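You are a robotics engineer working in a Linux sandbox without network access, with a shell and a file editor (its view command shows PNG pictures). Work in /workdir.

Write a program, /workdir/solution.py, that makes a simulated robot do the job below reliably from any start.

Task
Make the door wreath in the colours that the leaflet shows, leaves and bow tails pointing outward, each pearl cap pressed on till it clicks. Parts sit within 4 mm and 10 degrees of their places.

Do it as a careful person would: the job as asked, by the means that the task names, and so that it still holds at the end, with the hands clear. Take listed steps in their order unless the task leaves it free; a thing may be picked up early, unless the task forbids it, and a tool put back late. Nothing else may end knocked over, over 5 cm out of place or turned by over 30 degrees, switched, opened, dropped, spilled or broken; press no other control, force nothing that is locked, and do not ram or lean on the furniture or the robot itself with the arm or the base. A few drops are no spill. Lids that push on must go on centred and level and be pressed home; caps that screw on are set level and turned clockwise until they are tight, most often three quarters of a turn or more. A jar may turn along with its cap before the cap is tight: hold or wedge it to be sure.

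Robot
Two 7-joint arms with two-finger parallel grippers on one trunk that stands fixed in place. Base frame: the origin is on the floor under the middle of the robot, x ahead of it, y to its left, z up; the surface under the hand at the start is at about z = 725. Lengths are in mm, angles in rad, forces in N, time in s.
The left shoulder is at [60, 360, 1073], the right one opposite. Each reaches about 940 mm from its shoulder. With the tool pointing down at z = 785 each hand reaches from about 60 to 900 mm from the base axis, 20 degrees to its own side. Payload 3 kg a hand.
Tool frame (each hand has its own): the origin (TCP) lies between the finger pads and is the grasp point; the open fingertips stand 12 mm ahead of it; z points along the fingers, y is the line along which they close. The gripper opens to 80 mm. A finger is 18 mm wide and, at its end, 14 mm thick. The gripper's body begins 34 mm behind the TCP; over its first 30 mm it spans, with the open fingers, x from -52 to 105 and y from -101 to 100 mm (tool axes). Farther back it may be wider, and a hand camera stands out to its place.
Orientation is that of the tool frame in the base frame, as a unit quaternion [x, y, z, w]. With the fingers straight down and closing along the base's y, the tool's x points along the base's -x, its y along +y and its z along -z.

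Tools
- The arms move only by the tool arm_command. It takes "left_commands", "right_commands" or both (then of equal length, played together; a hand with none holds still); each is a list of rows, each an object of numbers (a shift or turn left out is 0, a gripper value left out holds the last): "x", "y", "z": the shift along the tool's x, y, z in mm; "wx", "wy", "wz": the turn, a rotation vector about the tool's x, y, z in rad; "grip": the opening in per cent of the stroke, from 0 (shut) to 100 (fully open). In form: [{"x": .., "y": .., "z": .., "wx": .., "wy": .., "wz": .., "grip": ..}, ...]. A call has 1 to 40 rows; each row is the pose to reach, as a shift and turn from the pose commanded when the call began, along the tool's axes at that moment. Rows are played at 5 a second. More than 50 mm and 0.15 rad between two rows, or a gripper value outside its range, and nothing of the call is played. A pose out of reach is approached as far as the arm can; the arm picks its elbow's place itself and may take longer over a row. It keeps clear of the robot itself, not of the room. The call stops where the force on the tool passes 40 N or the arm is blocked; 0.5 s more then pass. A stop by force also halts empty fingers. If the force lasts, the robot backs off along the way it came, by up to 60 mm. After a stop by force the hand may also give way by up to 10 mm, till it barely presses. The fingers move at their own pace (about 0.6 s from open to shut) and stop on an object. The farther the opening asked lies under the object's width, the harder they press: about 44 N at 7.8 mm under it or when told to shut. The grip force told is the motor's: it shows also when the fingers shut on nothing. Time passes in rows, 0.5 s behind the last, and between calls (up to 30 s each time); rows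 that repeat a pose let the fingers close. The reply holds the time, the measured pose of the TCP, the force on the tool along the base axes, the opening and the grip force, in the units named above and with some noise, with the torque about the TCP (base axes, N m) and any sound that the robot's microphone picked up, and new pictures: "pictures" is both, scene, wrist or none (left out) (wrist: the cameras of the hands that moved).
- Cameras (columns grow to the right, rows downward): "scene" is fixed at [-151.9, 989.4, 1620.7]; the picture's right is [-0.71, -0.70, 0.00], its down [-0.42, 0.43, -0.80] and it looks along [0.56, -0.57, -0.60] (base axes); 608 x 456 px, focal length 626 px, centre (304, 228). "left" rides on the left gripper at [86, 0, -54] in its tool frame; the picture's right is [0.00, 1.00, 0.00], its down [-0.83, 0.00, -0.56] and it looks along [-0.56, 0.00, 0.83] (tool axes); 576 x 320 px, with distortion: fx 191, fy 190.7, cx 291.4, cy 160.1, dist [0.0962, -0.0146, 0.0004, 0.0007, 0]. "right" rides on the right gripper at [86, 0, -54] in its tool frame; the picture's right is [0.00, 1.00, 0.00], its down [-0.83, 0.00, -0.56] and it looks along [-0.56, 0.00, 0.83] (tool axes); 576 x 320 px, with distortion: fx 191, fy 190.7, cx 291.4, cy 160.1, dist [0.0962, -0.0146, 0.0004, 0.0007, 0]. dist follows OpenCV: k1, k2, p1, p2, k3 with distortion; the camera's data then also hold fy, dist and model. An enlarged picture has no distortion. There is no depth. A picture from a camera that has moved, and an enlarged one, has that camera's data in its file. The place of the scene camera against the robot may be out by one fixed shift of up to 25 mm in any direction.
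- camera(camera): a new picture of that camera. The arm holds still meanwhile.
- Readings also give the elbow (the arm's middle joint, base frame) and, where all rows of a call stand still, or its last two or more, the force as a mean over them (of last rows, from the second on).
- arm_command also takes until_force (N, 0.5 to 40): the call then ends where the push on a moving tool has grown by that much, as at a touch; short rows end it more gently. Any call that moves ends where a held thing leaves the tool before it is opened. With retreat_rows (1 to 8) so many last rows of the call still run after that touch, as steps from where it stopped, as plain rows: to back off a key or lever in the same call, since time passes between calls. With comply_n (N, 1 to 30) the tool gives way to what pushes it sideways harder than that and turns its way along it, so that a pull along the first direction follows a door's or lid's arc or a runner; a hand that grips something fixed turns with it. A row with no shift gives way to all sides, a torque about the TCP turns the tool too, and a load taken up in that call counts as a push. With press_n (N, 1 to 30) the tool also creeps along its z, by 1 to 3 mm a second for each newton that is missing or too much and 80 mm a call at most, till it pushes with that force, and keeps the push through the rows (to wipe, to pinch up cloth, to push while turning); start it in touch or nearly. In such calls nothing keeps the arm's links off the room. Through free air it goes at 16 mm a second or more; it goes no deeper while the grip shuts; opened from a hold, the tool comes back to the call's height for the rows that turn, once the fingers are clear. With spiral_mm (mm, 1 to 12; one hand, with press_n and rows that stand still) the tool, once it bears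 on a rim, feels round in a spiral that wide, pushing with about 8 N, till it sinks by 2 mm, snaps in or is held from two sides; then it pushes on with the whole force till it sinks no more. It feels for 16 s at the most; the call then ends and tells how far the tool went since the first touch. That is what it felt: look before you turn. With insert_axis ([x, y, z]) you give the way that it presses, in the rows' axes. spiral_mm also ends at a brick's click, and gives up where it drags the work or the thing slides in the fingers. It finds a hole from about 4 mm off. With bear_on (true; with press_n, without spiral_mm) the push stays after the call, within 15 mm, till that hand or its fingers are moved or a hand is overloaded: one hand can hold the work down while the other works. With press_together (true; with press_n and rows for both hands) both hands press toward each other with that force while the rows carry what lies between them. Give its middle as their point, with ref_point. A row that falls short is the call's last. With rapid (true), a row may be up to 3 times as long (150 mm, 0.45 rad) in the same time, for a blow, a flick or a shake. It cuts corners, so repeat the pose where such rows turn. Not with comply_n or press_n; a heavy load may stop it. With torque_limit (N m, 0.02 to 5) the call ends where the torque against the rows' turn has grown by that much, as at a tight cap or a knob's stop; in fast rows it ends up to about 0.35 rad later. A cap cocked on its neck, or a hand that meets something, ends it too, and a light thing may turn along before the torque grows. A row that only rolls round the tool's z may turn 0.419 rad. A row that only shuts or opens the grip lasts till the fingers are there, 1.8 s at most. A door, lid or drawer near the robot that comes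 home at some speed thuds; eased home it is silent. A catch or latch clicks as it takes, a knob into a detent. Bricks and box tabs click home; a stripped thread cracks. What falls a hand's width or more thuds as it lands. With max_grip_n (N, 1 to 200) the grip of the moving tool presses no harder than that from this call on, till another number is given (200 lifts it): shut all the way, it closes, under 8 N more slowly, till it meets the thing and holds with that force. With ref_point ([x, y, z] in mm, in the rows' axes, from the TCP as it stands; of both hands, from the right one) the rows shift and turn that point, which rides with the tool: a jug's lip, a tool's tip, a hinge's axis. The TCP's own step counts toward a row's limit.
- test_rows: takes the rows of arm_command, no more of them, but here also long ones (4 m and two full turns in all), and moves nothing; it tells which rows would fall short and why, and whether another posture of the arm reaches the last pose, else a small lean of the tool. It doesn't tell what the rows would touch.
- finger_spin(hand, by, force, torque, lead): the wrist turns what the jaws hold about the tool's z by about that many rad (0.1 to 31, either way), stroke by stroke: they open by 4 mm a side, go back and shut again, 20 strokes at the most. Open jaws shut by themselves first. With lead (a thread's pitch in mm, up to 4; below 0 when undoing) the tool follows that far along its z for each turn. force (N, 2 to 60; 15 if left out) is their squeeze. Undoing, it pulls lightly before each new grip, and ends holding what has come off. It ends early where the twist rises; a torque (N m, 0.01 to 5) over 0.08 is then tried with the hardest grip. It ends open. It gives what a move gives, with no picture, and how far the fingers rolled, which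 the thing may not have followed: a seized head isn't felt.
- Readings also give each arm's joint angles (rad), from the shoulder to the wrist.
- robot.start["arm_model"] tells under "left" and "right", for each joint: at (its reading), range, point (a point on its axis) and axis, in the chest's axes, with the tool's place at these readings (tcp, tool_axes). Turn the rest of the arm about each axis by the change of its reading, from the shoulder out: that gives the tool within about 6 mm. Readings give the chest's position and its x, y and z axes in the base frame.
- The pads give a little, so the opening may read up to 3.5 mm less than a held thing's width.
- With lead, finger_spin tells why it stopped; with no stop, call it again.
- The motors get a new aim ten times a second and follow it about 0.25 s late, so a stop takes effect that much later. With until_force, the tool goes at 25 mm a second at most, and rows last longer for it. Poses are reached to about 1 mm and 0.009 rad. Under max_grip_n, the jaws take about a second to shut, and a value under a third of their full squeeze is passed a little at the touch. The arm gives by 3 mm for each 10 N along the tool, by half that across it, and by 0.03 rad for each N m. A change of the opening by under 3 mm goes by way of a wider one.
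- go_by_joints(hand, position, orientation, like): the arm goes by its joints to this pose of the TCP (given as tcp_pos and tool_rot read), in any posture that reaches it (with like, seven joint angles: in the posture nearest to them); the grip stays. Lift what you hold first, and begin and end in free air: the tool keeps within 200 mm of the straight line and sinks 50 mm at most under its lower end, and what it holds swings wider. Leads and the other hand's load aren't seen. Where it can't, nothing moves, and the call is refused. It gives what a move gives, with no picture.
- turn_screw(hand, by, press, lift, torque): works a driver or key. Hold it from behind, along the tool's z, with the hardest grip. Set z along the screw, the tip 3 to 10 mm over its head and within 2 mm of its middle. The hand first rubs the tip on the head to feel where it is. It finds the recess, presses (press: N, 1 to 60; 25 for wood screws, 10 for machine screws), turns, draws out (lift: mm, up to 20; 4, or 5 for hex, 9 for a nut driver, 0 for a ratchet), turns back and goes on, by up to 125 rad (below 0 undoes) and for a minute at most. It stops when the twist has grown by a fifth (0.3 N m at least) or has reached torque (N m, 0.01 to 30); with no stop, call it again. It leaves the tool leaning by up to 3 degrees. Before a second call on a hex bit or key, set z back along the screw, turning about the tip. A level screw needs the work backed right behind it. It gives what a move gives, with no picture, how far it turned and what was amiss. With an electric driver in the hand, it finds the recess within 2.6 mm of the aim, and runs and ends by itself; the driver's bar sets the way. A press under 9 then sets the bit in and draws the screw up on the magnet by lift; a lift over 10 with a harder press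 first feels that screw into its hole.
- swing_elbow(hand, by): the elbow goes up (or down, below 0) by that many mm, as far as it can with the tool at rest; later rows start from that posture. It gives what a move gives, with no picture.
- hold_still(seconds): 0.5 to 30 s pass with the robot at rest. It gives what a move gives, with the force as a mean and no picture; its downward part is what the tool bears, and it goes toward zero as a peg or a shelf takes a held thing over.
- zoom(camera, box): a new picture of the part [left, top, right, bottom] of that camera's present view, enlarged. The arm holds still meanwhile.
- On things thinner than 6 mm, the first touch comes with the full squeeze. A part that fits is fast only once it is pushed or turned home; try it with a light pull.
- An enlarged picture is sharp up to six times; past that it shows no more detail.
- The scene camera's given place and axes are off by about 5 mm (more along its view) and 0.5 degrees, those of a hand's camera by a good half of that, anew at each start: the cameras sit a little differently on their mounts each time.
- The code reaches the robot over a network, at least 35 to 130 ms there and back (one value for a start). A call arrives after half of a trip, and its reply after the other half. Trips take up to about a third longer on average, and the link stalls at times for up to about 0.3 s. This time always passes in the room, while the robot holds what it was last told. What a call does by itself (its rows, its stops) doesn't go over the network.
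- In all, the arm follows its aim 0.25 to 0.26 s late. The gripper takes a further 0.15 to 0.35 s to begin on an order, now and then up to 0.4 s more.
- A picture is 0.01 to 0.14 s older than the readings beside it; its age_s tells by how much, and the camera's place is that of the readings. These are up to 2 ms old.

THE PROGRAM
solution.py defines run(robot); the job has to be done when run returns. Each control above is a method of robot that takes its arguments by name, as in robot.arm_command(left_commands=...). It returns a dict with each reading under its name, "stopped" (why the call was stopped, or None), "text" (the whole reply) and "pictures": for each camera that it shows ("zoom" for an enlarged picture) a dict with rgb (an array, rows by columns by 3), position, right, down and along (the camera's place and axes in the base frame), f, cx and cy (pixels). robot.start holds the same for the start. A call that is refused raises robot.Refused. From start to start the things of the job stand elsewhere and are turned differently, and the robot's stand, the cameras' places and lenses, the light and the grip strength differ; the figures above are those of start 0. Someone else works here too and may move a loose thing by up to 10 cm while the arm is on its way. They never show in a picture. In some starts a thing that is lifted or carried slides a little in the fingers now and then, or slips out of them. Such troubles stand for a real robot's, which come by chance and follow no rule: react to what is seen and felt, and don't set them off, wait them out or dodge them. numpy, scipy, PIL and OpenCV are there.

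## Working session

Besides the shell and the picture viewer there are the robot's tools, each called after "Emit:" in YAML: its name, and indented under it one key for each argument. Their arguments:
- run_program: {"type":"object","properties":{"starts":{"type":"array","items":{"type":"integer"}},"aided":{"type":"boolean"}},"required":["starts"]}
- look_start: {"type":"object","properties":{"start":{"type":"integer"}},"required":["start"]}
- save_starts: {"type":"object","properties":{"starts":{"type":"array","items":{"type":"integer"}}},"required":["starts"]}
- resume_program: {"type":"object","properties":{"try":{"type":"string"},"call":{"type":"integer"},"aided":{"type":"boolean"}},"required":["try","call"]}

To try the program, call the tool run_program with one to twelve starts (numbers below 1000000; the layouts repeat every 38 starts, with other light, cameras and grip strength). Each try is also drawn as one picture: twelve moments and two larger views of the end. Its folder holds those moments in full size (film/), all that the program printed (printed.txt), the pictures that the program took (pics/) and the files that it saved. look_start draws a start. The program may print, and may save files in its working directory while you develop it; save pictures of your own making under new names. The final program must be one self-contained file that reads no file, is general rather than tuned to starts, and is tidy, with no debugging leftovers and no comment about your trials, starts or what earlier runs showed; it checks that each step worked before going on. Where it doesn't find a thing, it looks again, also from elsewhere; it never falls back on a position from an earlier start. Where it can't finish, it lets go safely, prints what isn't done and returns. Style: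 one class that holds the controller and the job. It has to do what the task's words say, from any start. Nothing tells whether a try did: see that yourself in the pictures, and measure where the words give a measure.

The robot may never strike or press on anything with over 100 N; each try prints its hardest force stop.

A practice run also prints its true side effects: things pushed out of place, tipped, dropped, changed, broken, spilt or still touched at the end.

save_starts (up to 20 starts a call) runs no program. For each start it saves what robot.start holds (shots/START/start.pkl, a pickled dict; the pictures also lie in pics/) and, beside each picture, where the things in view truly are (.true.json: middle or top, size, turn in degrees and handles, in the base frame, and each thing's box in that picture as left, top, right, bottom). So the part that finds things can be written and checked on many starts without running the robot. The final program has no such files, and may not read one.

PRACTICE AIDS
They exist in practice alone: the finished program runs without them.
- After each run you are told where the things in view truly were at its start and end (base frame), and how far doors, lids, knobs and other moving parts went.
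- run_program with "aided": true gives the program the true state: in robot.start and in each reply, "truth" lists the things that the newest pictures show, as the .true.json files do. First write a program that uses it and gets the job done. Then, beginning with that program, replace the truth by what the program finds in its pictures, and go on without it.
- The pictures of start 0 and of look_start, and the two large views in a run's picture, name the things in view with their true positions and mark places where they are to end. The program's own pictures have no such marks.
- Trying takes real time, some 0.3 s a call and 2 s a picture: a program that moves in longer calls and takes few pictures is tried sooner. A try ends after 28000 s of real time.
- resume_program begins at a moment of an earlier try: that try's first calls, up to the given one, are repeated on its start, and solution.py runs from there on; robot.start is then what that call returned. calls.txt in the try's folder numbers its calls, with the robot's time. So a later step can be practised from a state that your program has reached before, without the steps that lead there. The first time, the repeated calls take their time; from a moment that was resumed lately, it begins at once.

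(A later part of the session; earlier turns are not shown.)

```bash
cd /workdir; cat dev/tr.sh; dev/tr.sh 013/19 100 285 200
```

```text
#!/bin/bash
# tr.sh run from to  (call numbers)
sed -e 's/stopped in row \([0-9]*\) ([a-z ]*): the force on the tool changed.*/STOP\1/' -e 's/; the commanded pose.*//' -e 's/  */ /g' -e 's/\[ /[/g' -e 's/ \]/]/g' /workdir/runs/${1/\//_start}/trace.txt | awk -v a=$2 -v b=$3 '{ if (match($0,/#[0-9]+/)) n=substr($0,RSTART+1,RLENGTH-1)+0; if (n>=a && n<=b) print }' | cut -c1-${4:-190}
PLAN #100 green right to 3 cost 0.9 w 14 tilt 6/15 grasp [-0. -2.3 17.8] y90 t165 target [677. -10. 750.4] y166 t0
 #101 pick/set_opening r [330.3 -340. 1020.] F [0.4 -0.7 0.2] w 26.2 
 fit 4 pick q0.94 [-0.2 0. 0.5 -0.9 -0.1 -0.1] truth-fit [0. 0.3 -0.3] y-97.0 t23
 fit 5 pick q0.95 [-0.1 0.1 0.3 -0.1 -0. -0.] truth-fit [-0.2 0.2 -0.4] y-97.0 t23
 #106 pick/slide r [771.5 -78.1 754.4] F [0.1 0.5 -0.2] w 26.2 
 #107 pick/set_opening r [771.5 -78.3 754.5] F [-0.5 -0.6 0.3] w 13.4 
 #108 pick/slide r [772.1 -78.6 799.4] F [-0.2 0. 1.5] w 13.4 
 #109 travel/swing r [678. -7.6 802.6] F [-0.9 0.6 -0.4] w 13.4 
 fit 6 measure_held q0.97 [-0.3 -0.1 0.2 0.7 -0.8 -0.6] truth-fit [0.5 -0.6 0.1] y166.0 t2
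 INJECT [2.5 -0.3]
 fit 7 follow_ring q0.88 [0.3 0.2 -0. -0. 0. 0.] 
 #114 insert/swing r [677.6 -4.7 785.1] F [-0.1 0.5 -0.1] w 13.4 
 #115 insert/slide r [677.6 -5.2 778.] F [0.1 -1. 0.1] w 13.4 STOP9
 #116 insert/push r [676.8 -6.2 768.9] F [-1. -0.2 1.6] w 13.4 stopped in row 10 (right hand): it sank and bears again, or is held from two sides
 dt 2.8 ["right joints allow a turn about the tool's z of: [2.967, -3.142]", 'the right tool went since the first touch: [-0.9, -0.8, -8.8]', 'stopped in row 10 (right hand): it sank and bears again, 
 #117 push/settle r [676.9 -6.2 768.9] F [-0.6 0.3 0.6] w 13.4 
 #118 let_go/set_opening r [676.9 -6.2 768.9] F [1. 0.1 -0.4] w 23.7 
 #119 withdraw/slide r [680.2 5.9 812.] F [-0.2 0.1 -0.5] w 23.7 
 fit 8 follow_ring q0.83 [0.9 0. 0. -0. -0. -0.2] 
 fit 9 pose_in_place q0.99 [-0.1 1.1 1.4 0.9 0. -0.3] truth-fit [0.1 -0.4 -0.9] y166.0 t7
-- #121 green leaf True clock 199 cpu 15
 fit 10 locate green [511.3 -18.2 737.] q0.95 [525.4 -29.7 735.6] y51 t21 low 723.7 truth-fit [-0.3 0.1 0.4] y52.0 t23
PLAN #127 green left to -1 cost 0.3 w 14 tilt 16/5 grasp [-0. -0.6 15.6] y90 t175 target [612.4 133.9 750.4] y63 t0
 #128 pick/set_opening l [330.1 480. 1019.9] F [-0.7 0. 0.] w 26.8 
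 fit 11 pick q0.97 [0. 0. 0.5 -1. -0. 0.1] truth-fit [-0.1 0.1 0.2] y52.0 t23
 fit 12 pick q0.99 [-0. 0.5 0.9 -0.2 0. 0.1] truth-fit [0.5 -0.4 -0.3] y52.0 t23
 #133 pick/slide l [521.7 -26.7 750.7] F [0.9 -0.3 0.3] w 26.8 
 #134 pick/set_opening l [522. -26.6 752.] F [0.6 0.4 2.9] w 13.7 
 #135 pick/slide l [521.6 -26.7 795.7] F [0.4 0.5 0.3] w 13.7 
 #136 travel/swing l [613.3 134. 800.9] F [1.3 0. -0.5] w 13.7 
 fit 13 measure_held q1.00 [0.2 -0.1 1. 0.1 -0.8 -0.2] truth-fit [-0.3 0.2 0.7] y63.0 t2
 fit 14 follow_ring q0.92 [-0.1 -0.2 0. -0. 0. -0.] 
 #141 insert/swing l [614.8 133.4 783.7] F [-0.4 -0.4 -0.7] w 13.7 
 #142 insert/slide l [614.4 133.4 766.9] F [0.3 0.6 0.2] w 13.7 STOP17
 #143 let_go/set_opening l [614.4 133.4 766.9] F [-0.3 0.2 0.1] w 23.4 
 #144 withdraw/slide l [618.1 131. 811.8] F [0. 0.1 0.2] w 23.4 
 fit 15 follow_ring q0.78 [-0. 0.2 -0. -0. 0. 0.] 
 fit 16 pose_in_place q1.00 [0.1 1. 1.3 0.5 0.1 -0.3] truth-fit [-0.2 0.6 -0.7] y63.0 t7
-- #146 green leaf True clock 240 cpu 18
 fit 17 locate green [748.3 -215.3 737.] q0.99 [729.2 -218.7 744.2] y-69 t23 low 732.4 truth-fit [0.2 0.7 0.4] y-69.0 t23
PLAN #153 green right to 1 cost 0.5 w 14 tilt 18/5 grasp [-0. -0.6 15.6] y-90 t175 target [610.1 47.1 750.4] y114 t0
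 #154 pick/set_opening r [732.8 -210.1 805.2] F [-0.5 -0.3 -0.2] w 26.4 
 fit 18 pick q0.99 [-0.1 0. 0.1 0.2 -0. -0.] truth-fit [0.2 0.6 0.3] y-69.0 t23
 fit 19 pick q1.00 [-0.1 -0.1 0.3 0.1 0.1 -0.1] truth-fit [0.2 0.5 0.] y-69.0 t23
 #158 pick/slide r [734.5 -216.5 758.9] F [-0.1 -0.1 -0.5] w 26.4 
 #159 pick/set_opening r [734.9 -216.4 760.] F [1. -0.5 2.1] w 13.8 
 #160 pick/slide r [734.5 -216.4 804.2] F [-0.4 0.7 0.9] w 13.8 
 #161 travel/swing r [715.4 -221.1 873.3] F [-0.1 -0.3 -0.2] w 13.8 
 #162 travel/swing r [610.3 48. 800.9] F [-0.6 0.1 -0.5] w 13.8 
 fit 20 measure_held q0.97 [-0.4 0. 1. -0.1 0.7 0.] truth-fit [0.5 0.4 0.8] y114.0 t1
 fit 21 follow_ring q0.92 [0.2 -0.1 -0. 0. 0. 0.] 
 #167 insert/swing r [611.7 47.9 784.5] F [-0.5 0. 0.4] w 13.8 
 #168 insert/slide r [610.7 47.7 774.2] F [0.3 1.1 0.2] w 13.8 STOP11
 #169 insert/push r [611.2 47.7 767.5] F [-2.1 -0.5 0.3] w 13.8 stopped in row 9 (right hand): it sank and bears again, or is held from two sides
 dt 2.3 ["right joints allow a turn about the tool's z of: [5.411, -1.047]", 'the right tool went since the first touch: [0.1, 0.1, -6.7]', 'stopped in row 9 (right hand): it sank and bears again, or 
 #170 push/settle r [611.5 47.6 767.5] F [0.8 0.3 0.4] w 13.8 
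 #171 let_go/set_opening r [611.5 47.6 767.5] F [0.3 0.1 0.2] w 23.5 
 #172 withdraw/slide r [614.9 49.4 812.3] F [0.4 -0.4 0.] w 23.5 
 fit 22 follow_ring q0.86 [0. -0.5 -0. 0. 0. -0.] 
 fit 23 pose_in_place q1.00 [-0.1 0.6 1. 0.3 -0.1 -0.2] truth-fit [-0.4 0.1 -0.4] y114.0 t7
-- #174 green leaf True clock 286 cpu 20
 fit 24 locate green [842.6 -294.6 737.] q0.94 [826.4 -287.4 744.1] y-127 t33 low 725.0 truth-fit [0.3 -0.5 0.2] y-126.0 t34
PLAN #180 green right to 5 cost 3.3 w 14 tilt 7/30 grasp [-0. -4.5 16.9] y90 t150 target [762.1 8.4 750.4] y-143 t0
 #181 pick/set_opening r [818.6 -310.7 800.9] F [0.5 0.7 0.2] w 26.3 
 fit 25 pick q0.93 [-0. 0.1 -0.1 -0.1 0.2 0.3] truth-fit [0.2 -0.5 0.3] y-126.0 t34
 fit 26 pick q0.98 [0. 0.1 0.1 0.1 0. 0.1] truth-fit [0.1 -0.5 0.2] y-126.0 t34
 #185 pick/slide r [832.2 -288.4 760.7] F [0. -0.3 1.] w 26.3 
 #186 pick/set_opening r [832.2 -288.4 760.7] F [0.1 -0.4 0.1] w 13.3 
 #187 pick/slide r [832. -288.1 805.8] F [-0.5 -0.1 0.4] w 13.3 
 #188 travel/swing r [759.8 11.9 802.1] F [-0.3 0.3 0.4] w 13.3 
 fit 27 measure_held q1.00 [-0.6 0.1 -0.1 -0.5 1.2 0.3] truth-fit [0. -0.7 -0.3] y-143.0 t1
 fit 28 follow_ring q0.92 [-0.2 0.2 0. 0. 0. 0.1] 
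 #193 insert/swing r [759.7 11.6 784.6] F [0.1 0.3 0.6] w 13.3 
 #194 insert/slide r [759.9 11.8 768.] F [0.5 -1. 0.4] w 13.3 STOP17
 #195 let_go/set_opening r [759.9 11.8 768.] F [-0.3 -0.1 -0.2] w 23.7 
 #196 withdraw/slide r [746.1 28.9 807.2] F [-0.9 -0.4 -0.5] w 23.7 
 fit 29 follow_ring q0.79 [0. 0.1 -0. 0. 0. -0.] 
 fit 30 pose_in_place q0.98 [0.1 1. 1.6 0.7 -0.5 -0.3] truth-fit [0.2 0.4 -1.1] y-143.0 t7
-- #198 green leaf True clock 323 cpu 21
 fit 31 locate green [636.7 -364.4 737.] q1.00 [631.7 -343. 744.5] y-170 t22 low 732.7 truth-fit [0.4 -0.5 0.] y-170.0 t23
PLAN #204 green right to -3 cost 2.0 w 14 tilt 2/20 grasp [-0. -3.1 17.6] y-90 t160 target [681.9 186.1 750.4] y11 t0
 #205 pick/set_opening r [653.1 -364.3 805.4] F [0.2 1.1 0.7] w 26.7 
 fit 32 pick q1.00 [-0. -0. 0. -0.2 -0.1 -0.1] truth-fit [0.4 -0.5 0.1] y-170.0 t23
 fit 33 pick q1.00 [-0. -0. -0. -0.2 -0. -0.1] truth-fit [0.5 -0.6 0.1] y-170.0 t23
 #209 pick/slide r [633. -347.1 762.3] F [0.1 -0.2 -0.7] w 26.7 
 #210 pick/set_opening r [633. -347.2 762.3] F [-0.4 0.6 -0.3] w 13.4 
 #211 pick/slide r [632.2 -346.1 807.] F [0.3 -0.3 -0.2] w 13.4 
 #212 travel/swing r [612.5 -346.6 876.7] F [0.2 0.3 0.8] w 13.4 
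 #213 travel/swing r [682.8 183.2 802.7] F [-0.7 -0.4 -0.6] w 13.4 
 fit 34 measure_held q0.98 [-0.6 0. 0.8 -0.1 -0.3 0.] truth-fit [0. -1.2 0.7] y11.0 t1
 fit 35 follow_ring q0.94 [0.4 -0.5 -0. 0. 0. -0.1] 
 #218 insert/swing r [683.6 183.1 785.8] F [0.4 -0.8 0.8] w 13.4 
 #219 insert/slide r [683.4 183.6 775.6] F [1.4 0.4 0.7] w 13.4 STOP12
 #220 insert/push r [684.1 181.2 768.8] F [0.9 5.2 7.3] w 13.4 
 dt 17.8 ['right hand out of reach, approached as far as the arm can: row 10 (row 10: the arm is stretched; short by 0.0 mm and 0.0 rad)', "right joints allow a turn about the tool's z of: [3.491, -2.
 #221 push/settle r [684. 181.2 768.8] F [0.9 3.4 7.1] w 13.4 
 #222 push/slide r [683.8 181. 768.8] F [0.2 2.5 5.4] w 13.4 
 #223 let_go/set_opening r [683.7 181. 768.9] F [0.8 0.4 0.1] w 23.2 
 #224 withdraw/slide r [686.1 164. 807.2] F [-0.3 0.1 -0.6] w 23.2 
 fit 36 follow_ring q0.87 [-3.4 -0. 0. -0. 0. -0.6] 
 fit 37 pose_in_place q0.94 [-0.4 1. 0.5 0.4 -0.2 -0.1] truth-fit [0.2 0.9 0.1] y11.0 t7
-- #226 green leaf True clock 388 cpu 23
 fit 38 locate green [702.8 -382.5 737.] q0.99 [692.3 -365.4 744.6] y-151 t27 low 729.5 truth-fit [0.3 -0.4 -0.1] y-152.0 t28
PLAN #232 green right to -5 cost 3.4 w 14 tilt 9/30 grasp [-0. -4.5 16.9] y-90 t150 target [767.3 160.8 750.4] y-41 t0
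 #233 pick/set_opening r [758.4 -384.4 850.8] F [-0.7 -0.5 -0.1] w 26.6 
 fit 39 pick q0.97 [-0.2 -0. 0.3 -0.4 0.3 -0.2] truth-fit [0.2 -0.3 -0.3] y-152.0 t28
 fit 40 pick q0.95 [-0. -0.1 0.1 -0. 0.1 -0.1] truth-fit [0.3 -0.3 -0.5] y-152.0 t28
 #237 pick/slide r [692.2 -369.4 761.9] F [0.4 -0.7 -0.5] w 26.6 
 #238 pick/set_opening r [692.2 -369.4 761.9] F [-0.4 0.1 0.4] w 13.3 
 #239 pick/slide r [692.3 -369.9 807.5] F [-0.2 -0.5 0.] w 13.3 
 #240 travel/swing r [765.4 157.7 802.7] F [0.1 0.1 -0.6] w 13.3 
 fit 41 measure_held q0.96 [-0.2 -0. 0.5 0.2 -1.1 -0.1] truth-fit [-0.9 -0.1 -0.] y-40.0 t0
 INJECT [-0.8 3.1]
 fit 42 follow_ring q0.99 [-0.2 -0.4 0. -0. -0. 0.1] 
 #245 insert/swing r [766.5 154.7 784.8] F [0. -0.8 -0.6] w 13.3 
 #246 insert/slide r [766.7 154.6 779.] F [1. 0. 0.] w 13.3 STOP7
 #247 insert/push r [764.3 158.2 768.] F [0.1 0.1 -0.1] w 13.3 stopped in row 10 (right hand): it sank and bears again, or is held from two sides
 dt 6.0 ["right joints allow a turn about the tool's z of: [2.443, -3.491]", 'the right tool went since the first touch: [-3.2, 3.1, -10.9]', 'stopped in row 10 (right hand): it sank and bears again, 
 #248 push/settle r [764.3 158.2 768.] F [-0.1 1.2 0.4] w 13.3 
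 #249 let_go/set_opening r [764.3 158.2 768.] F [0.3 -0.3 0.1] w 23.3 
 #250 withdraw/slide r [750.2 141.8 806.5] F [0.3 -0.8 -0.7] w 23.3 
 fit 43 follow_ring q0.93 [-0.6 0.9 0. 0. 0. 0.3] 
 fit 44 pose_in_place q0.98 [-0.1 0.7 0.3 1.3 -0.4 -0.3] truth-fit [1.2 0.8 -0.] y-41.0 t7
-- #252 green leaf True clock 435 cpu 25
 fit 45 locate pink [851.2 269.8 737.] q0.88 [846. 271.1 727.2] y164 t9 low 725.4 truth-fit [0.1 0.4 0.5] y74.0 t10
PLAN #259 pink left to 2 cost 0.9 w 52 tilt 5/10 grasp [0.9 0.5 19.9] y30 t170 target [636.7 8.1 738.8] y140 t0
 #260 pick/set_opening l [819.5 264.8 798.8] F [0.9 0.5 -0.1] w 63.6 
 fit 46 pick q0.86 [0. 0. 0.1 -0. -0.2 -0.] truth-fit [0.1 0.4 0.4] y74.0 t10
 fit 47 pick q0.87 [0.2 0.1 0.3 0. -0.2 -0.1] truth-fit [0.3 0.5 0.1] y74.0 t10
 #264 pick/slide l [848.2 269.9 746.8] F [-0.3 0.8 -1.] w 63.6 
 #265 pick/set_opening l [848.3 269.9 746.9] F [0.4 0. -0.1] w 50.0 
 #266 pick/slide l [848.3 270. 791.6] F [0.6 -0.3 -0.2] w 50.0 
 #267 travel/swing l [828.6 271.9 862.2] F [0. 0.3 -0.2] w 50.0 
 #268 travel/swing l [636. 7.8 793.8] F [1.4 0.5 -0.4] w 50.0 
 fit 48 measure_held q0.94 [-0.2 0. -0.9 0.9 2.1 -0.3] truth-fit [0.7 0.4 -0.2] y50.0 t2
 fit 49 follow_ring q0.94 [0.2 0.2 -0. -0. 0. -0.3] 
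 #273 insert/swing l [635.6 8.6 780.] F [-0.1 -0.2 0.1] w 50.0 
 #274 insert/slide l [635.2 8.9 767.1] F [0. 0.2 -0.3] w 50.0 STOP14
 #275 insert/push l [638.8 19.1 758.3] F [-6.4 1.9 9.6] w 50.0 
 dt 14.0 ["left joints allow a turn about the tool's z of: [4.712, -2.269]", 'the left tool went since the first touch: [3.2, 10.2, -0.5]']
 #276 push/settle l [638.8 19.1 758.2] F [-5.9 1.3 8.7] w 50.0 
 #277 push/slide l [638.9 19.1 758.3] F [-3.3 -1.4 4.4] w 50.0 
 #278 let_go/set_opening l [638.8 19. 758.3] F [-0.1 -0.7 -1.5] w 60.0 
 #279 withdraw/slide l [630.1 20.3 800.2] F [0.3 0.6 -0.6] w 60.0 
 fit 50 follow_ring q0.13 [0.7 -0.2 -0. -0. 0. 1.1] 
TROUBLE #281 pink blossom: the ring isn't where it was ['move_a_part', 'carry', 'follow_ring']
-- #281 pink blossom False clock 497 cpu 26
```

```bash
cd /workdir; dev/tr.sh 013/3 120 236 175 | grep -v "pick q0.[89]"; dev/tr.sh 013/3 349 382 175 | grep -v "pick q0.[89]";  grep -n "force" runs/013_start3/trace.txt | grep -v changed | cut -c1-250
```

```text
PLAN #126 green right to RELAY cost 20.9 w 45 tilt 45/35 grasp [3.2 15.6 8.1] y-7 t127 target [417.9 39.4 734.9] y-2 t31
 #127 pick/set_opening r [663.4 -192.7 805.3] F [0.1 -0.3 0.3] w 57.0 
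 #132 pick/slide r [644.4 -198.1 750.4] F [-0.9 0.3 -0.6] w 57.0 
 #133 pick/set_opening r [644.5 -198.1 750.5] F [0.2 1.1 0.6] w 29.9 
 #134 pick/slide r [643.7 -197.8 795.9] F [-0.2 0.4 0.] w 29.7 
 #135 travel/swing r [624.5 -203. 865.6] F [0. -0.1 0.3] w 29.7 
 #136 travel/swing r [421.7 48.7 794.6] F [0.7 -0.3 0.] w 29.2 
 #137 put_down/slide r [421.5 49. 756.8] F [0.4 -0.2 0.1] w 29.9 
 #138 put_down/slide r [421.4 48.7 749.2] F [0.4 0.7 0.5] w 29.9 
 #139 let_go/set_opening r [421.4 48.7 749.2] F [0.5 0. -0.4] w 39.6 
 #140 withdraw/slide r [446.1 55.4 786.6] F [0. -0.6 -0.8] w 39.6 
-- #140 green leaf True clock 232 cpu 19
 fit 13 locate green [418.1 48.1 744.9] q0.99 [418.5 48.5 732.8] y-11 t90 low 725.7 truth-fit [-0.1 0.7 -0.6] y-11.0 t90
PLAN #146 green right to RELAY cost 14.5 w 14 tilt 30/53 grasp [0.7 9.8 21.1] y-74 t119 target [406.9 42.7 736.7] y-65 t7
 #147 pick/set_opening r [422.2 36.5 838.5] F [-0.4 -0.4 0.7] w 25.8 
 fit 15 pick q1.00 [0.1 -0.1 0.1 0.1 -0.1 0.1] truth-fit [-0.1 0.7 0.1] y-11.0 t90
 #152 pick/slide r [416.2 27.4 741.3] F [0.4 0.5 0.2] w 25.8 
 #153 pick/set_opening r [416.1 27.5 741.3] F [0.4 1.2 0.1] w 13.1 
 #154 pick/slide r [415.4 28.1 786.6] F [0.3 0.1 0.2] w 13.1 
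 #155 travel/swing r [402.1 13.6 857.] F [0.5 1. -0.2] w 13.1 
 #156 travel/swing r [401. 30.2 873.6] F [0.7 0.3 0.] w 13.1 
 #157 travel/swing r [413.5 45.2 803.3] F [-0.8 -0.4 0.3] w 13.1 
 #158 put_down/slide r [414.2 45.6 766.4] F [0.2 0.5 0.1] w 13.1 
 #159 put_down/slide r [413.7 45.4 760.6] F [0. -0.3 -0.2] w 13.1 STOP7
 #160 let_go/set_opening r [413.7 45.4 760.6] F [0. -0.3 -0.8] w 22.9 
 #161 withdraw/slide r [446.6 57.3 786.7] F [0.2 -0.5 0.3] w 22.9 
-- #161 green leaf True clock 274 cpu 24
 fit 16 locate green [418.7 48.5 744.9] q0.98 [411.9 50. 736.3] y-65 t21 low 724.5 truth-fit [0.8 -0.1 -0.1] y-65.0 t23
PLAN #167 green left to -3 cost 0.4 w 14 tilt 16/5 grasp [-0. -0.6 15.6] y-90 t175 target [781.4 118.6 750.4] y-78 t0
 #168 pick/set_opening l [329.8 480. 1019.8] F [0. 0.4 -0.6] w 26.4 
 #173 pick/slide l [416.4 53. 751.7] F [0.9 0.2 0.] w 26.4 
 #174 pick/set_opening l [416.1 52.9 751.9] F [0.1 -0.1 0.1] w 13.5 
 #175 pick/slide l [416.8 51.9 796.5] F [-0.4 -0.8 0.3] w 13.5 
 #176 travel/swing l [780.3 119.2 800.8] F [-0.2 0.7 0.3] w 13.5 
 fit 19 measure_held q0.97 [-0.9 -0.1 -0.9 0.2 1.9 -0.] truth-fit [1.3 0.5 -0.2] y-78.0 t2
 fit 20 follow_ring q0.99 [0.1 -0. 0. 0. -0. 0.1] 
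 #181 insert/swing l [780.2 118.3 782.7] F [1.1 -0.3 0.2] w 13.5 
 #182 insert/slide l [779.7 118.8 766.4] F [0.3 -1.1 0.4] w 13.5 STOP17
 #183 let_go/set_opening l [779.7 118.8 766.4] F [-0.1 -0.1 -0.4] w 23.1 
 #184 withdraw/slide l [774.5 117.6 811.] F [-0.4 0.7 -0.2] w 23.1 
 fit 21 follow_ring q0.93 [0.2 -0.1 -0. -0. 0. -0.] 
 fit 22 pose_in_place q0.98 [-0.4 0.1 1.1 0.4 0.9 -0.1] truth-fit [1.6 0.4 -0.6] y-78.0 t7
-- #186 green leaf True clock 314 cpu 27
 fit 23 locate green [848.3 -158.9 737.] q0.94 [847.8 -175.8 736.1] y1 t22 low 724.3 truth-fit [0.3 1. 0.2] y0.0 t23
PLAN #193 green right to RELAY cost 4.6 w 14 tilt 23/22 grasp [-0. -6.4 15.5] y-90 t135 target [430.1 55. 736.8] y120 t23
 #194 pick/set_opening r [845.3 -170.5 830.4] F [0.2 -0.4 0.7] w 26.0 
 #198 pick/slide r [847.4 -175.2 753.5] F [-0.7 -0.2 0.] w 26.0 
 #199 pick/set_opening r [847.4 -175.1 753.5] F [0.1 -0.6 -0.1] w 13.4 
 #200 pick/slide r [846.9 -175.5 798.6] F [0. -0.1 0.] w 13.4 
 #201 travel/swing r [827.5 -180.2 868.5] F [-0.1 1.4 -0.1] w 13.4 
 #202 travel/swing r [429.6 54.7 799.1] F [-0.3 -0.3 0.5] w 13.4 
 #203 put_down/slide r [430.2 55.4 760.6] F [-0.1 0.3 0.2] w 13.4 
 #204 put_down/slide r [430.4 54.6 753.3] F [0. 1. 1.1] w 13.4 STOP9
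 #205 let_go/set_opening r [430.3 54.6 753.3] F [0.4 -0.5 -0.4] w 23.3 
 #206 withdraw/slide r [444.8 62.9 794.9] F [0.3 0.7 0.6] w 23.3 
-- #206 green leaf True clock 358 cpu 32
 fit 26 locate green [418.8 48. 736.] q0.90 [430.1 54.5 737.8] y120 t24 low 725.2 truth-fit [0.3 -0.3 -0.8] y120.0 t23
PLAN #212 green right to 5 cost 0.4 w 14 tilt 19/5 grasp [-0. -0.6 15.6] y90 t175 target [605. 35.8 750.4] y128 t0
 #213 pick/set_opening r [423.5 36.2 829.3] F [-0.8 -0.5 -0.1] w 26.4 
 #217 pick/slide r [424.7 51.8 752.5] F [0.6 0.2 0.1] w 26.4 
 #218 pick/set_opening r [424.7 51.8 752.5] F [-0.9 -0.5 0.7] w 13.3 
 #219 pick/slide r [425.2 51.7 797.2] F [0.3 -0.4 0.] w 13.3 
 #220 travel/swing r [412.2 36.5 867.4] F [0.5 0.4 -0.5] w 13.3 
 #221 travel/swing r [605.5 36. 801.3] F [0. -1.1 -0.6] w 13.3 
 fit 29 measure_held q0.99 [-0.9 -0. 1.4 0.1 1.6 -0.1] truth-fit [-0.3 -1. 0.3] y128.0 t1
 INJECT [-1.9 1.5]
 fit 30 follow_ring q0.93 [-0.1 0.2 -0. -0. -0. 0.] 
 #226 insert/swing r [604.5 33.3 785.6] F [-0.6 0.2 0.4] w 13.3 
 #227 insert/slide r [604.5 34.8 775.4] F [-0.4 1.4 0.1] w 13.3 STOP11
 #228 insert/push r [595.6 35.9 768.] F [-1.5 -8.9 11.7] w 13.3 
 dt 13.0 ["right joints allow a turn about the tool's z of: [2.443, -4.189]", 'the right tool went since the first touch: [-9.0, 2.0, 0.0]']
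 #229 push/settle r [595.8 36.1 768.] F [-0.5 -7.2 10.2] w 13.3 
 #230 push/slide r [595.8 36.1 768.1] F [0.3 -3.9 5.5] w 13.3 
 #231 let_go/set_opening r [595.7 35.9 768.1] F [0.2 0.4 -0.3] w 23.3 
 #232 withdraw/slide r [596.7 41. 811.3] F [0.3 0.1 0.1] w 23.3 
 fit 31 follow_ring q0.20 [0.7 -2. -0. 0. -0. -0.5] 
TROUBLE #234 green leaf: the ring isn't where it was ['move_a_part', 'carry', 'follow_ring']
-- #234 green leaf False clock 409 cpu 34
PLAN #349 green right to 5 cost 0.6 w 14 tilt 13/10 grasp [-0. -1.1 15.5] y90 t170 target [595.7 35.3 750.4] y126 t0
 #350 pick/set_opening r [827.7 -367.4 799.5] F [-1.2 0. -0.6] w 26.1 
 #354 pick/slide r [863.8 -351.1 753.3] F [-0.5 0.2 -0.2] w 26.1 
 #355 pick/set_opening r [863.8 -351.2 753.2] F [-0.1 0. -0.7] w 13.4 
 #356 pick/slide r [865.2 -350. 797.4] F [0. 0.5 -0.3] w 13.4 
 #357 travel/swing r [596.7 36.1 800.7] F [0.7 -0.2 0.9] w 13.4 
 fit 51 measure_held q0.80 [-0.9 0. 0.5 -0.1 0.7 0.2] truth-fit [-1.2 -0. 0.7] y126.0 t1
 fit 52 follow_ring q0.88 [0.5 0.1 0. 0. -0. 0.] 
 #362 insert/swing r [599.8 38.3 797.5] F [0.2 1.2 22.5] w 13.4 
 #363 insert/slide r [600.1 38.3 797.] F [1. 0.4 -1.3] w 13.4 STOP4
 #364 insert/push r [598.8 37. 786.7] F [2. 1.7 6.1] w 13.4 
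 dt 17.8 ["right joints allow a turn about the tool's z of: [2.443, -4.014]", 'the right tool went since the first touch: [-2.9, -2.5, -0.4]', 'stops so far: 1, the hardest at
 #365 push/settle r [598.9 37. 786.7] F [2.7 1.3 6.8] w 13.4 
 #366 push/slide r [598.8 37. 786.8] F [2.3 2.3 6.] w 13.4 
 #367 insert/slide r [594.8 34.4 799.7] F [0.3 -0.1 -0.2] w 13.4 
 fit 53 measure_held q0.78 [0.2 -0. -0.1 0.1 -0.1 -0.1] truth-fit [-0.2 -0.4 -0.4] y126.0 t1
 fit 54 follow_ring q0.87 [-5.5 -4.2 -0. -0. -0. -0.1] 
 #372 insert/swing r [592.5 33.2 789.4] F [5.4 1.5 6.8] w 13.4 
 #373 insert/slide r [592.1 33. 790.3] F [1.9 1.8 2.4] w 13.4 STOP2
 #374 insert/push r [590.5 31.4 787.6] F [3.2 0.4 7.] w 13.4 
 dt 16.9 ["right joints allow a turn about the tool's z of: [2.443, -4.014]", 'the right tool went since the first touch: [-1.1, -1.3, -2.6]', 'stops so far: 1, the hardest at
 #375 push/settle r [590.1 32.3 786.9] F [2.4 1.9 6.] w 13.4 
 #376 push/slide r [590.1 32.5 787.] F [3.6 2.3 4.7] w 13.4 
 #377 insert/slide r [588.7 30.2 801.] F [0. -0.3 -0.5] w 13.4 
 fit 55 measure_held q0.87 [-0.1 -0. -0. 0.1 0. -0.] truth-fit [-0.1 -0.3 0.5] y126.0 t0
 fit 56 follow_ring q0.27 [0.7 1. 0. -0. -0. -0.2] 
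TROUBLE #381 green leaf: the ring isn't where it was ['move_a_part', 'carry', 'insert', 'follow_ring']
-- #381 green leaf False clock 649 cpu 45
 #382 travel/swing r [572.8 17.8 870.7] F [0.5 0.6 -0.1] w 13.4 
118:  #302 pick/set_opening l [ 368.3 -107.5  754.3] F [ 0.  -0.4  3.4] w 14.2 stopped in row 1 (left hand): the force on the tool passed its limit at 40 N (the readings are from after the stop); the commanded pose is now the measured one
```

```bash
cd /workdir; dev/tr.sh 013/33 95 192 175 | grep -v "pick q0.[89]"; grep -n "40 N\|passed" runs/013_start33/trace.txt | cut -c1-250
```

```text
PLAN #101 green right to RELAY cost 15.9 w 14 tilt 21/45 grasp [9.8 -0. 20.] y-0 t100 target [474.5 -9.2 745.7] y-72 t45
 #102 pick/set_opening r [733.4 -118.9 805.8] F [1. 0.1 0.8] w 26.8 
 #103 go_by_joints REFUSED it found no way there; nothing moved
TROUBLE #103 green leaf: it found no way there; nothing moved ['move_a_part', 'carry', 'pick', 'travel', 'swing', 'call', 'call', '_answer']
-- #103 green leaf False clock 157 cpu 18
 fit 4 locate green [395.1 77.8 737.] q0.94 [413.9 79.7 736.6] y95 t22 low 724.8 truth-fit [-0.2 -0.1 -0.3] y95.0 t23
PLAN #109 green right to -1 cost 0.4 w 14 tilt 17/5 grasp [-0. -0.6 15.6] y-90 t175 target [553.9 124.3 750.4] y64 t0
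 #110 pick/set_opening r [412. 76.2 805.2] F [0. 0. 0.3] w 26.8 
 #114 pick/slide r [408.7 78. 751.2] F [-0.2 -0.3 0.3] w 26.8 
 #115 pick/set_opening r [409.2 78.4 752.4] F [-0.9 -0.6 0.3] w 13.3 stopped in row 1 (right hand): the force on the tool passed its limit at 40 N (the readings are from after
 #116 pick/slide r [409.7 77.6 798.2] F [0. -0.3 0.] w 13.7 
 #117 travel/swing r [552. 122.2 800.5] F [-0.3 0.3 0.] w 11.2 stopped (right hand): the held thing left the tool
 #118 swing/slide r [551.3 121.4 847.5] F [-0.6 -0.3 -0.6] w 11.2 
TROUBLE #118 green leaf: it slipped out of the fingers ['move_a_part', 'carry', 'insert', 'travel', 'swing', 'call']
-- #118 green leaf False clock 181 cpu 20
STOCK #165 [644. 81. 725.] y90 t0 leaflet [828. 30. 725.] y5 t0 wall [500. -562. 725.] y-90 t0 [6, 1, 6, 1, 2, 2] [-1.3 -0.9 3.5 0.2 -0.1 -0.] [1.7 -0. 3.7 -0.3 -0. 0.2]
 fit 8 locate green [417.8 84. 737.] q0.97 [438.7 83.9 736.1] y90 t21 low 724.3 truth-fit [-0.8 0.1 0.1] y90.0 t23
PLAN #171 green right to -1 cost 0.3 w 14 tilt 16/5 grasp [-0. -0.6 15.6] y-90 t175 target [553.9 124.3 750.4] y64 t0
 #172 pick/set_opening r [432.9 89.8 805.5] F [0.3 -0.4 -0.5] w 26.3 
 #176 pick/slide r [432.7 84.5 750.4] F [0.7 0.2 0.3] w 26.3 
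 #177 pick/set_opening r [433.5 85.1 752.8] F [0.6 1. 1.] w 13.2 stopped in row 1 (right hand): the force on the tool passed its limit at 40 N (the readings are from after the
 #178 pick/slide r [434.2 84.3 797.2] F [-0.3 0.1 0.1] w 14.0 
 #179 travel/swing r [553.7 123.9 800.4] F [-0.1 -0.1 0.3] w 14.0 
 fit 11 measure_held q0.10 [0.6 -0. 0.4 -0. 1. 0.] truth-fit [-5.8 3.5 -12.9] y64.0 t2
 fit 12 measure_held q0.24 [0.9 0. 0.8 -0.1 -0. 0.] 
 fit 13 measure_held q0.09 [1.5 -0. 1.4 0. 2. -0.] truth-fit [-3. 2.2 -9.9] y64.0 t2
 fit 14 measure_held q0.75 [-0.9 0. 3. 0. 4.2 -0.] truth-fit [-6.4 3.8 -5.4] y64.0 t2
 fit 15 measure_held q0.00 [0. 0. -0. -0. 0. 0.] 
 fit 16 measure_held q0.00 [-0. 0. 0. -0. 0. -0.] 
 fit 17 measure_held q0.36 [0.6 0. 2.1 -0.1 -0.3 0.] truth-fit [-10.6 5.9 -7.] y64.0 t2
 fit 18 follow_ring q0.91 [-0.1 0.1 -0. 0. -0. -0.1] 
 #184 insert/swing r [552.8 124.6 790.1] F [0.8 -0.6 1.3] w 14.0 
 #185 insert/slide r [553.1 124.9 789.5] F [-0.6 0.1 -1.2] w 14.0 STOP3
 #186 insert/push r [553.5 124.9 768.5] F [-0.3 -0.5 1.5] w 14.1 stopped in row 10 (right hand): it sank and bears again, or is held from two sides
 dt 3.6 ["right joints allow a turn about the tool's z of: [4.538, -2.094]", 'the right tool went since the first touch: [0.8, -1.1, -8.6]', 'stops so far: 2, the hardest at 4
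 #187 push/settle r [553.6 124.9 768.5] F [-0.3 0.4 -0.4] w 14.1 
 #188 let_go/set_opening r [553.6 124.9 768.5] F [0.7 0.6 -0.3] w 22.8 
 #189 withdraw/slide r [560. 122.8 812.1] F [0. -0.4 -0.1] w 22.8 
 fit 19 follow_ring q0.92 [0. 0.1 0. 0. -0. -0.] 
 fit 20 pose_in_place q0.11 [0.8 -0.1 -0.1 0.1 0.1 -0.7] 
TROUBLE #191 green leaf: it doesn't seem to be home ['move_a_part', 'carry']
-- #191 green leaf False clock 278 cpu 27
 fit 21 locate green [542.3 130.2 751.4] q0.95 [536. 133. 749.2] y64 t42 low 725.7 truth-fit [0. 0.6 -1.1] y64.0 t44
16:  #115 pick/set_opening r [409.2  78.4 752.4] F [-0.9 -0.6  0.3] w 13.3 stopped in row 1 (right hand): the force on the tool passed its limit at 40 N (the readings are from after the stop); the commanded pose is now the measured one
29:  #177 pick/set_opening r [433.5  85.1 752.8] F [0.6 1.  1. ] w 13.2 stopped in row 1 (right hand): the force on the tool passed its limit at 40 N (the readings are from after the stop); the commanded pose is now the measured one
43:     dt 3.6 ["right joints allow a turn about the tool's z of: [4.538, -2.094]", 'the right tool went since the first touch: [0.8, -1.1, -8.6]', 'stops so far: 2, the hardest at 40 N', 'stopped in row 10 (right hand): it sank and bears again, or i
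102:     dt 2.4 ["right joints allow a turn about the tool's z of: [4.538, -1.92]", 'the right tool went since the first touch: [0.1, -0.5, -6.8]', 'stops so far: 2, the hardest at 40 N', 'stopped in row 9 (right hand): it sank and bears again, or is
124:     dt 2.7 ["right joints allow a turn about the tool's z of: [5.585, -1.222]", 'the right tool went since the first touch: [-0.6, 0.5, -7.1]', 'stops so far: 2, the hardest at 40 N', 'stopped in row 10 (right hand): it sank and bears again, or 
230:     dt 17.2 ["left joints allow a turn about the tool's z of: [4.887, -2.269]", 'the left tool went since the first touch: [-0.2, -0.5, -0.7]', 'stops so far: 2, the hardest at 40 N']
328:     dt 17.6 ["left joints allow a turn about the tool's z of: [3.84, -3.142]", 'the left tool went since the first touch: [0.4, 0.8, 0.0]', 'stops so far: 2, the hardest at 40 N']
352:     dt 18.2 ["right joints allow a turn about the tool's z of: [1.745, -4.887]", 'the right tool went since the first touch: [-2.9, 0.5, -0.3]', 'stops so far: 2, the hardest at 40 N']
409:     dt 17.2 ["left joints allow a turn about the tool's z of: [1.745, -4.538]", 'the left tool went since the first touch: [0.4, 0.3, -0.1]', 'stops so far: 2, the hardest at 40 N']
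432:     dt 4.9 ["right joints allow a turn about the tool's z of: [4.363, -2.443]", 'the right tool went since the first touch: [0.6, 2.4, -1.0]', 'stops so far: 2, the hardest at 40 N', 'stopped in row 10 (right hand): it sank and bears again, or i
454:     dt 1.6 ["right joints allow a turn about the tool's z of: [3.665, -2.793]", 'the right tool went since the first touch: [-0.6, -0.2, -0.8]', 'stops so far: 2, the hardest at 40 N', 'stopped in row 6 (right hand): it sank and bears again, or 
475:     dt 5.0 ["right joints allow a turn about the tool's z of: [3.316, -3.142]", 'the right tool went since the first touch: [0.0, 1.8, -1.0]', 'stops so far: 2, the hardest at 40 N', 'stopped in row 10 (right hand): it sank and bears again, or i
496:     dt 5.0 ["left joints allow a turn about the tool's z of: [3.665, -3.142]", 'the left tool went since the first touch: [2.2, 3.1, -1.0]', 'stops so far: 2, the hardest at 40 N', 'stopped in row 10 (left hand): it sank and bears again, or is h
517:     dt 2.6 ["left joints allow a turn about the tool's z of: [2.094, -4.363]", 'the left tool went since the first touch: [-0.4, 0.0, -1.0]', 'stops so far: 2, the hardest at 40 N', 'stopped in row 10 (left hand): it sank and bears again, or is 
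540:     dt 4.3 ["left joints allow a turn about the tool's z of: [3.491, -3.142]", 'the left tool went since the first touch: [0.4, 0.9, -1.0]', 'stops so far: 2, the hardest at 40 N', 'stopped in row 10 (left hand): it sank and bears again, or is h
```

```bash
cd /workdir; ls runs/013_start33 | head; dev/tr.sh 013/33 484 520 175 | grep -v "pick q0.[89]"; dev/tr.sh 013/33 565 576 175;  dev/tr.sh 013/33 735 748 175; dev/tr.sh 013/33 790 801 175;  dev/tr.sh 013/33 906 930 175| grep -v "pick q0.[89]"; dev/tr.sh 013/3 612 622 175
```

```text
calls.txt
film
film.png
fits
pics
printed.txt
solution.py
trace.txt
PLAN #490 pink left to RELAY cost 6.6 w 51 tilt 30/29 grasp [0.7 10.9 20.9] y75 t151 target [458. 84. 725.] y150 t0
 #491 pick/set_opening l [883.3 403.9 798.4] F [0.8 -0.2 -0.5] w 62.7 
 #495 pick/slide l [923.4 405.2 746.] F [0.3 0.3 0.2] w 62.7 
 #496 pick/set_opening l [923.5 405.4 746.] F [-0.6 -1.1 -0.1] w 50.2 
 #497 pick/slide l [923.3 405. 790.5] F [-0.2 -0.2 0.7] w 50.2 
TROUBLE #497 pink blossom: no clear way for the left arm ['move_a_part', 'carry', 'put_down', 'travel']
-- #497 pink blossom False clock 798 cpu 65
 #498 travel/swing l [923.3 405.1 791.6] F [0.2 0.2 0.7] w 50.2 
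 #499 put_down/slide l [922.7 404.8 753.] F [0.3 0.4 -0.3] w 50.2 
 #500 put_down/slide l [923.9 405.7 746.1] F [-0.8 0.4 -0.7] w 50.2 STOP10
 #501 let_go/set_opening l [923.9 405.6 746.1] F [0.4 0. -0.1] w 60.4 
 #502 withdraw/slide l [901.2 407.7 784.6] F [-0.4 0.1 -0.4] w 60.4 
 fit 83 locate pink [934.7 406.6 733.6] q0.87 [934.6 406.7 725.8] y-142 t1 low 725.6 truth-fit [0.6 0.6 -0.2] y8.0 t0
PLAN #510 pink left to RELAY cost 10.7 w 38 tilt 22/21 grasp [12.8 -20.8 16.7] y-55 t159 target [458. 84. 725.] y60 t0
 #511 pick/set_opening l [908.2 405.2 823.5] F [0.2 -0.1 0.4] w 50.2 
 #515 pick/slide l [911.3 415.1 741.5] F [-0.5 0.4 0.7] w 50.2 
 #516 pick/set_opening l [912.1 414.7 743.8] F [-1.2 0.6 4.1] w 10.0 stopped in row 1 (left hand): the held thing left the tool
 #517 pick/slide l [911.5 415.6 788.2] F [0.2 -0.9 -0.3] w 4.0 
 #518 slide/slide l [913.3 415.5 833.4] F [0. 0.1 0.4] w 4.0 
TROUBLE #518 pink blossom: it slipped out of the fingers ['move_a_part', 'carry', 'pick', 'slide', 'call']
-- #518 pink blossom False clock 841 cpu 70
TROUBLE #575 pink blossom: it isn't where it was ['move_a_part']
-- #575 pink blossom False clock 917 cpu 75
STOCK #735 [642.8 80.5 725.] y90 t0 leaflet [828. 30. 725.] y5 t0 wall [500. -562. 725.] y-90 t0 [0, 1, 6, 2, 2, 2] [-1.3 -0.9 3.5 0.2 -0.1 -0.] [1.7 -0. 3.7 -0.3 -0. 0.2]
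 #737 travel/swing l [867. 497. 804.6] F [-0.2 0.5 -0.1] w 0.1 stopped (left hand): the held thing left the tool
TROUBLE #737 pink blossom: the left arm was stopped: stopped (left hand): the held thing left the tool
-- #737 pink blossom False clock 1130 cpu 91
 fit 99 locate pink [930.3 290.5 737.] q0.00
 fit 100 locate pink [930.3 290.5 737.] q0.00
 fit 101 locate pink [930.3 290.5 737.] q0.00
TROUBLE #747 pink blossom: it isn't where it was ['move_a_part']
-- #747 pink blossom False clock 1144 cpu 91
STOCK #793 [642.8 80.5 725.] y90 t0 leaflet [828. 30. 725.] y5 t0 wall [500. -562. 725.] y-90 t0 [0, 1, 6, 1, 2, 2] [-1.3 -0.9 3.5 0.2 -0.1 -0.] [1.7 -0. 3.7 -0.3 -0. 0.2]
 fit 103 locate pink [846.4 521.2 737.] q0.97 [844.1 521.3 725.7] y-123 t2 low 725.4 truth-fit [0.1 -0. -0.1] y147.0 t0
PLAN #800 pink left to 2 cost 0.4 w 52 tilt 6/5 grasp [-0. -0.3 17.] y-90 t175 target [580. 2.6 738.8] y-159 t0
 #801 pick/set_opening l [819.5 504.8 825.1] F [0. -0.4 0.3] w 63.9 
 fit 104 pick q0.96 [-0.1 -0. -0.1 -0.2 -0.2 0.1] truth-fit [-0. -0.1 -0.] y147.0 t0
 fit 105 pick q0.94 [-0.1 -0.2 0.2 -0.1 -0.2 -0.] truth-fit [0.1 -0.3 -0.2] y147.0 t0
PLAN #908 purple left to 6 cost 0.6 w 52 tilt 1/0 grasp [-0. -0. 17.] y-90 t180 target [730.7 35.2 738.8] y122 t0
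 #909 pick/set_opening l [406.7 513.4 851.2] F [0.4 0. -0.2] w 63.6 
 fit 132 pick q0.73 [-0. 0. 0.2 -0.3 -0.5 -0.] truth-fit [-0.1 -0.1 -0.1] y111.0 t0
 fit 133 pick q0.78 [-0. 0. 0.2 -0. -0.2 -0.1] truth-fit [-0.1 -0. -0.3] y111.0 t0
 #913 pick/slide l [356.2 490.8 742.8] F [-0.1 0.3 0.2] w 63.6 
 #914 pick/set_opening l [356.1 490.8 742.8] F [-0.5 0. 0.3] w 50.7 
 #915 pick/slide l [356. 490.8 787.5] F [0.4 -0.2 0.] w 50.7 
 #916 go_by_joints REFUSED it found no way there; nothing moved
TROUBLE #916 purple blossom: it found no way there; nothing moved ['move_a_part', 'carry', 'insert', 'travel', 'swing', 'call', 'call', '_answer']
-- #916 purple blossom False clock 1441 cpu 106
 #917 travel/swing l [355.9 490.8 787.4] F [0.5 -0.2 -0.4] w 50.7 
 #918 put_down/slide l [355.1 490.5 749.1] F [1.1 -0.2 0.5] w 50.7 
 #919 put_down/slide l [355.3 491. 742.6] F [-0.5 0.6 0.] w 50.7 STOP9
 #920 let_go/set_opening l [355.4 491. 742.6] F [0.4 0.4 -0.4] w 60.8 
 #921 withdraw/slide l [356.1 491.3 787.2] F [-0.2 -0.3 -0.5] w 60.8 
 fit 134 locate purple [354.4 491.1 733.5] q0.87 [354.5 491.4 725.7] y81 t1 low 725.4 truth-fit [-0.5 -0.7 -0.1] y111.0 t0
PLAN #927 purple left to 6 cost 0.7 w 52 tilt 1/0 grasp [0. -0. 17.] y-30 t180 target [730.7 35.2 738.8] y62 t0
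 #928 pick/set_opening l [404.7 513.7 847.8] F [-0.8 0.1 0.1] w 63.8 
PLAN #614 purple left to -6 cost 0.5 w 52 tilt 2/0 grasp [-0. -0. 17.] y-90 t180 target [699. -7.7 738.8] y83 t0
 #615 pick/set_opening l [415.8 534.9 851.6] F [0.8 0.7 0.8] w 63.3 
TROUBLE #615 purple blossom: no clear way for the left arm ['move_a_part', 'carry', 'pick', 'travel']
-- #615 purple blossom False clock 1045 cpu 65
PLAN #615 purple left to -6 cost 0.5 w 52 tilt 2/0 grasp [0. -0. 17.] y-30 t180 target [699. -7.7 738.8] y83 t0
 #616 pick/set_opening l [415.8 534.9 851.6] F [0.4 -0.4 -0.6] w 63.3 
 fit 103 pick q0.86 [-0. -0.1 -0.2 -0.2 0.3 0.] truth-fit [0.4 -0.1 -0.1] y177.0 t0
 fit 104 pick q0.86 [-0. -0.2 -0.2 -0.2 0.1 -0.1] truth-fit [0.2 -0. 0.1] y177.0 t0
 #620 pick/slide l [366.3 511.5 743.4] F [0.5 0.2 -0.8] w 63.3 
 #621 pick/set_opening l [366.2 511.6 743.4] F [-0.1 -0.5 -0.3] w 50.5 
 #622 pick/slide l [366. 510.8 787.3] F [1.7 0.4 0.6] w 50.5 
```

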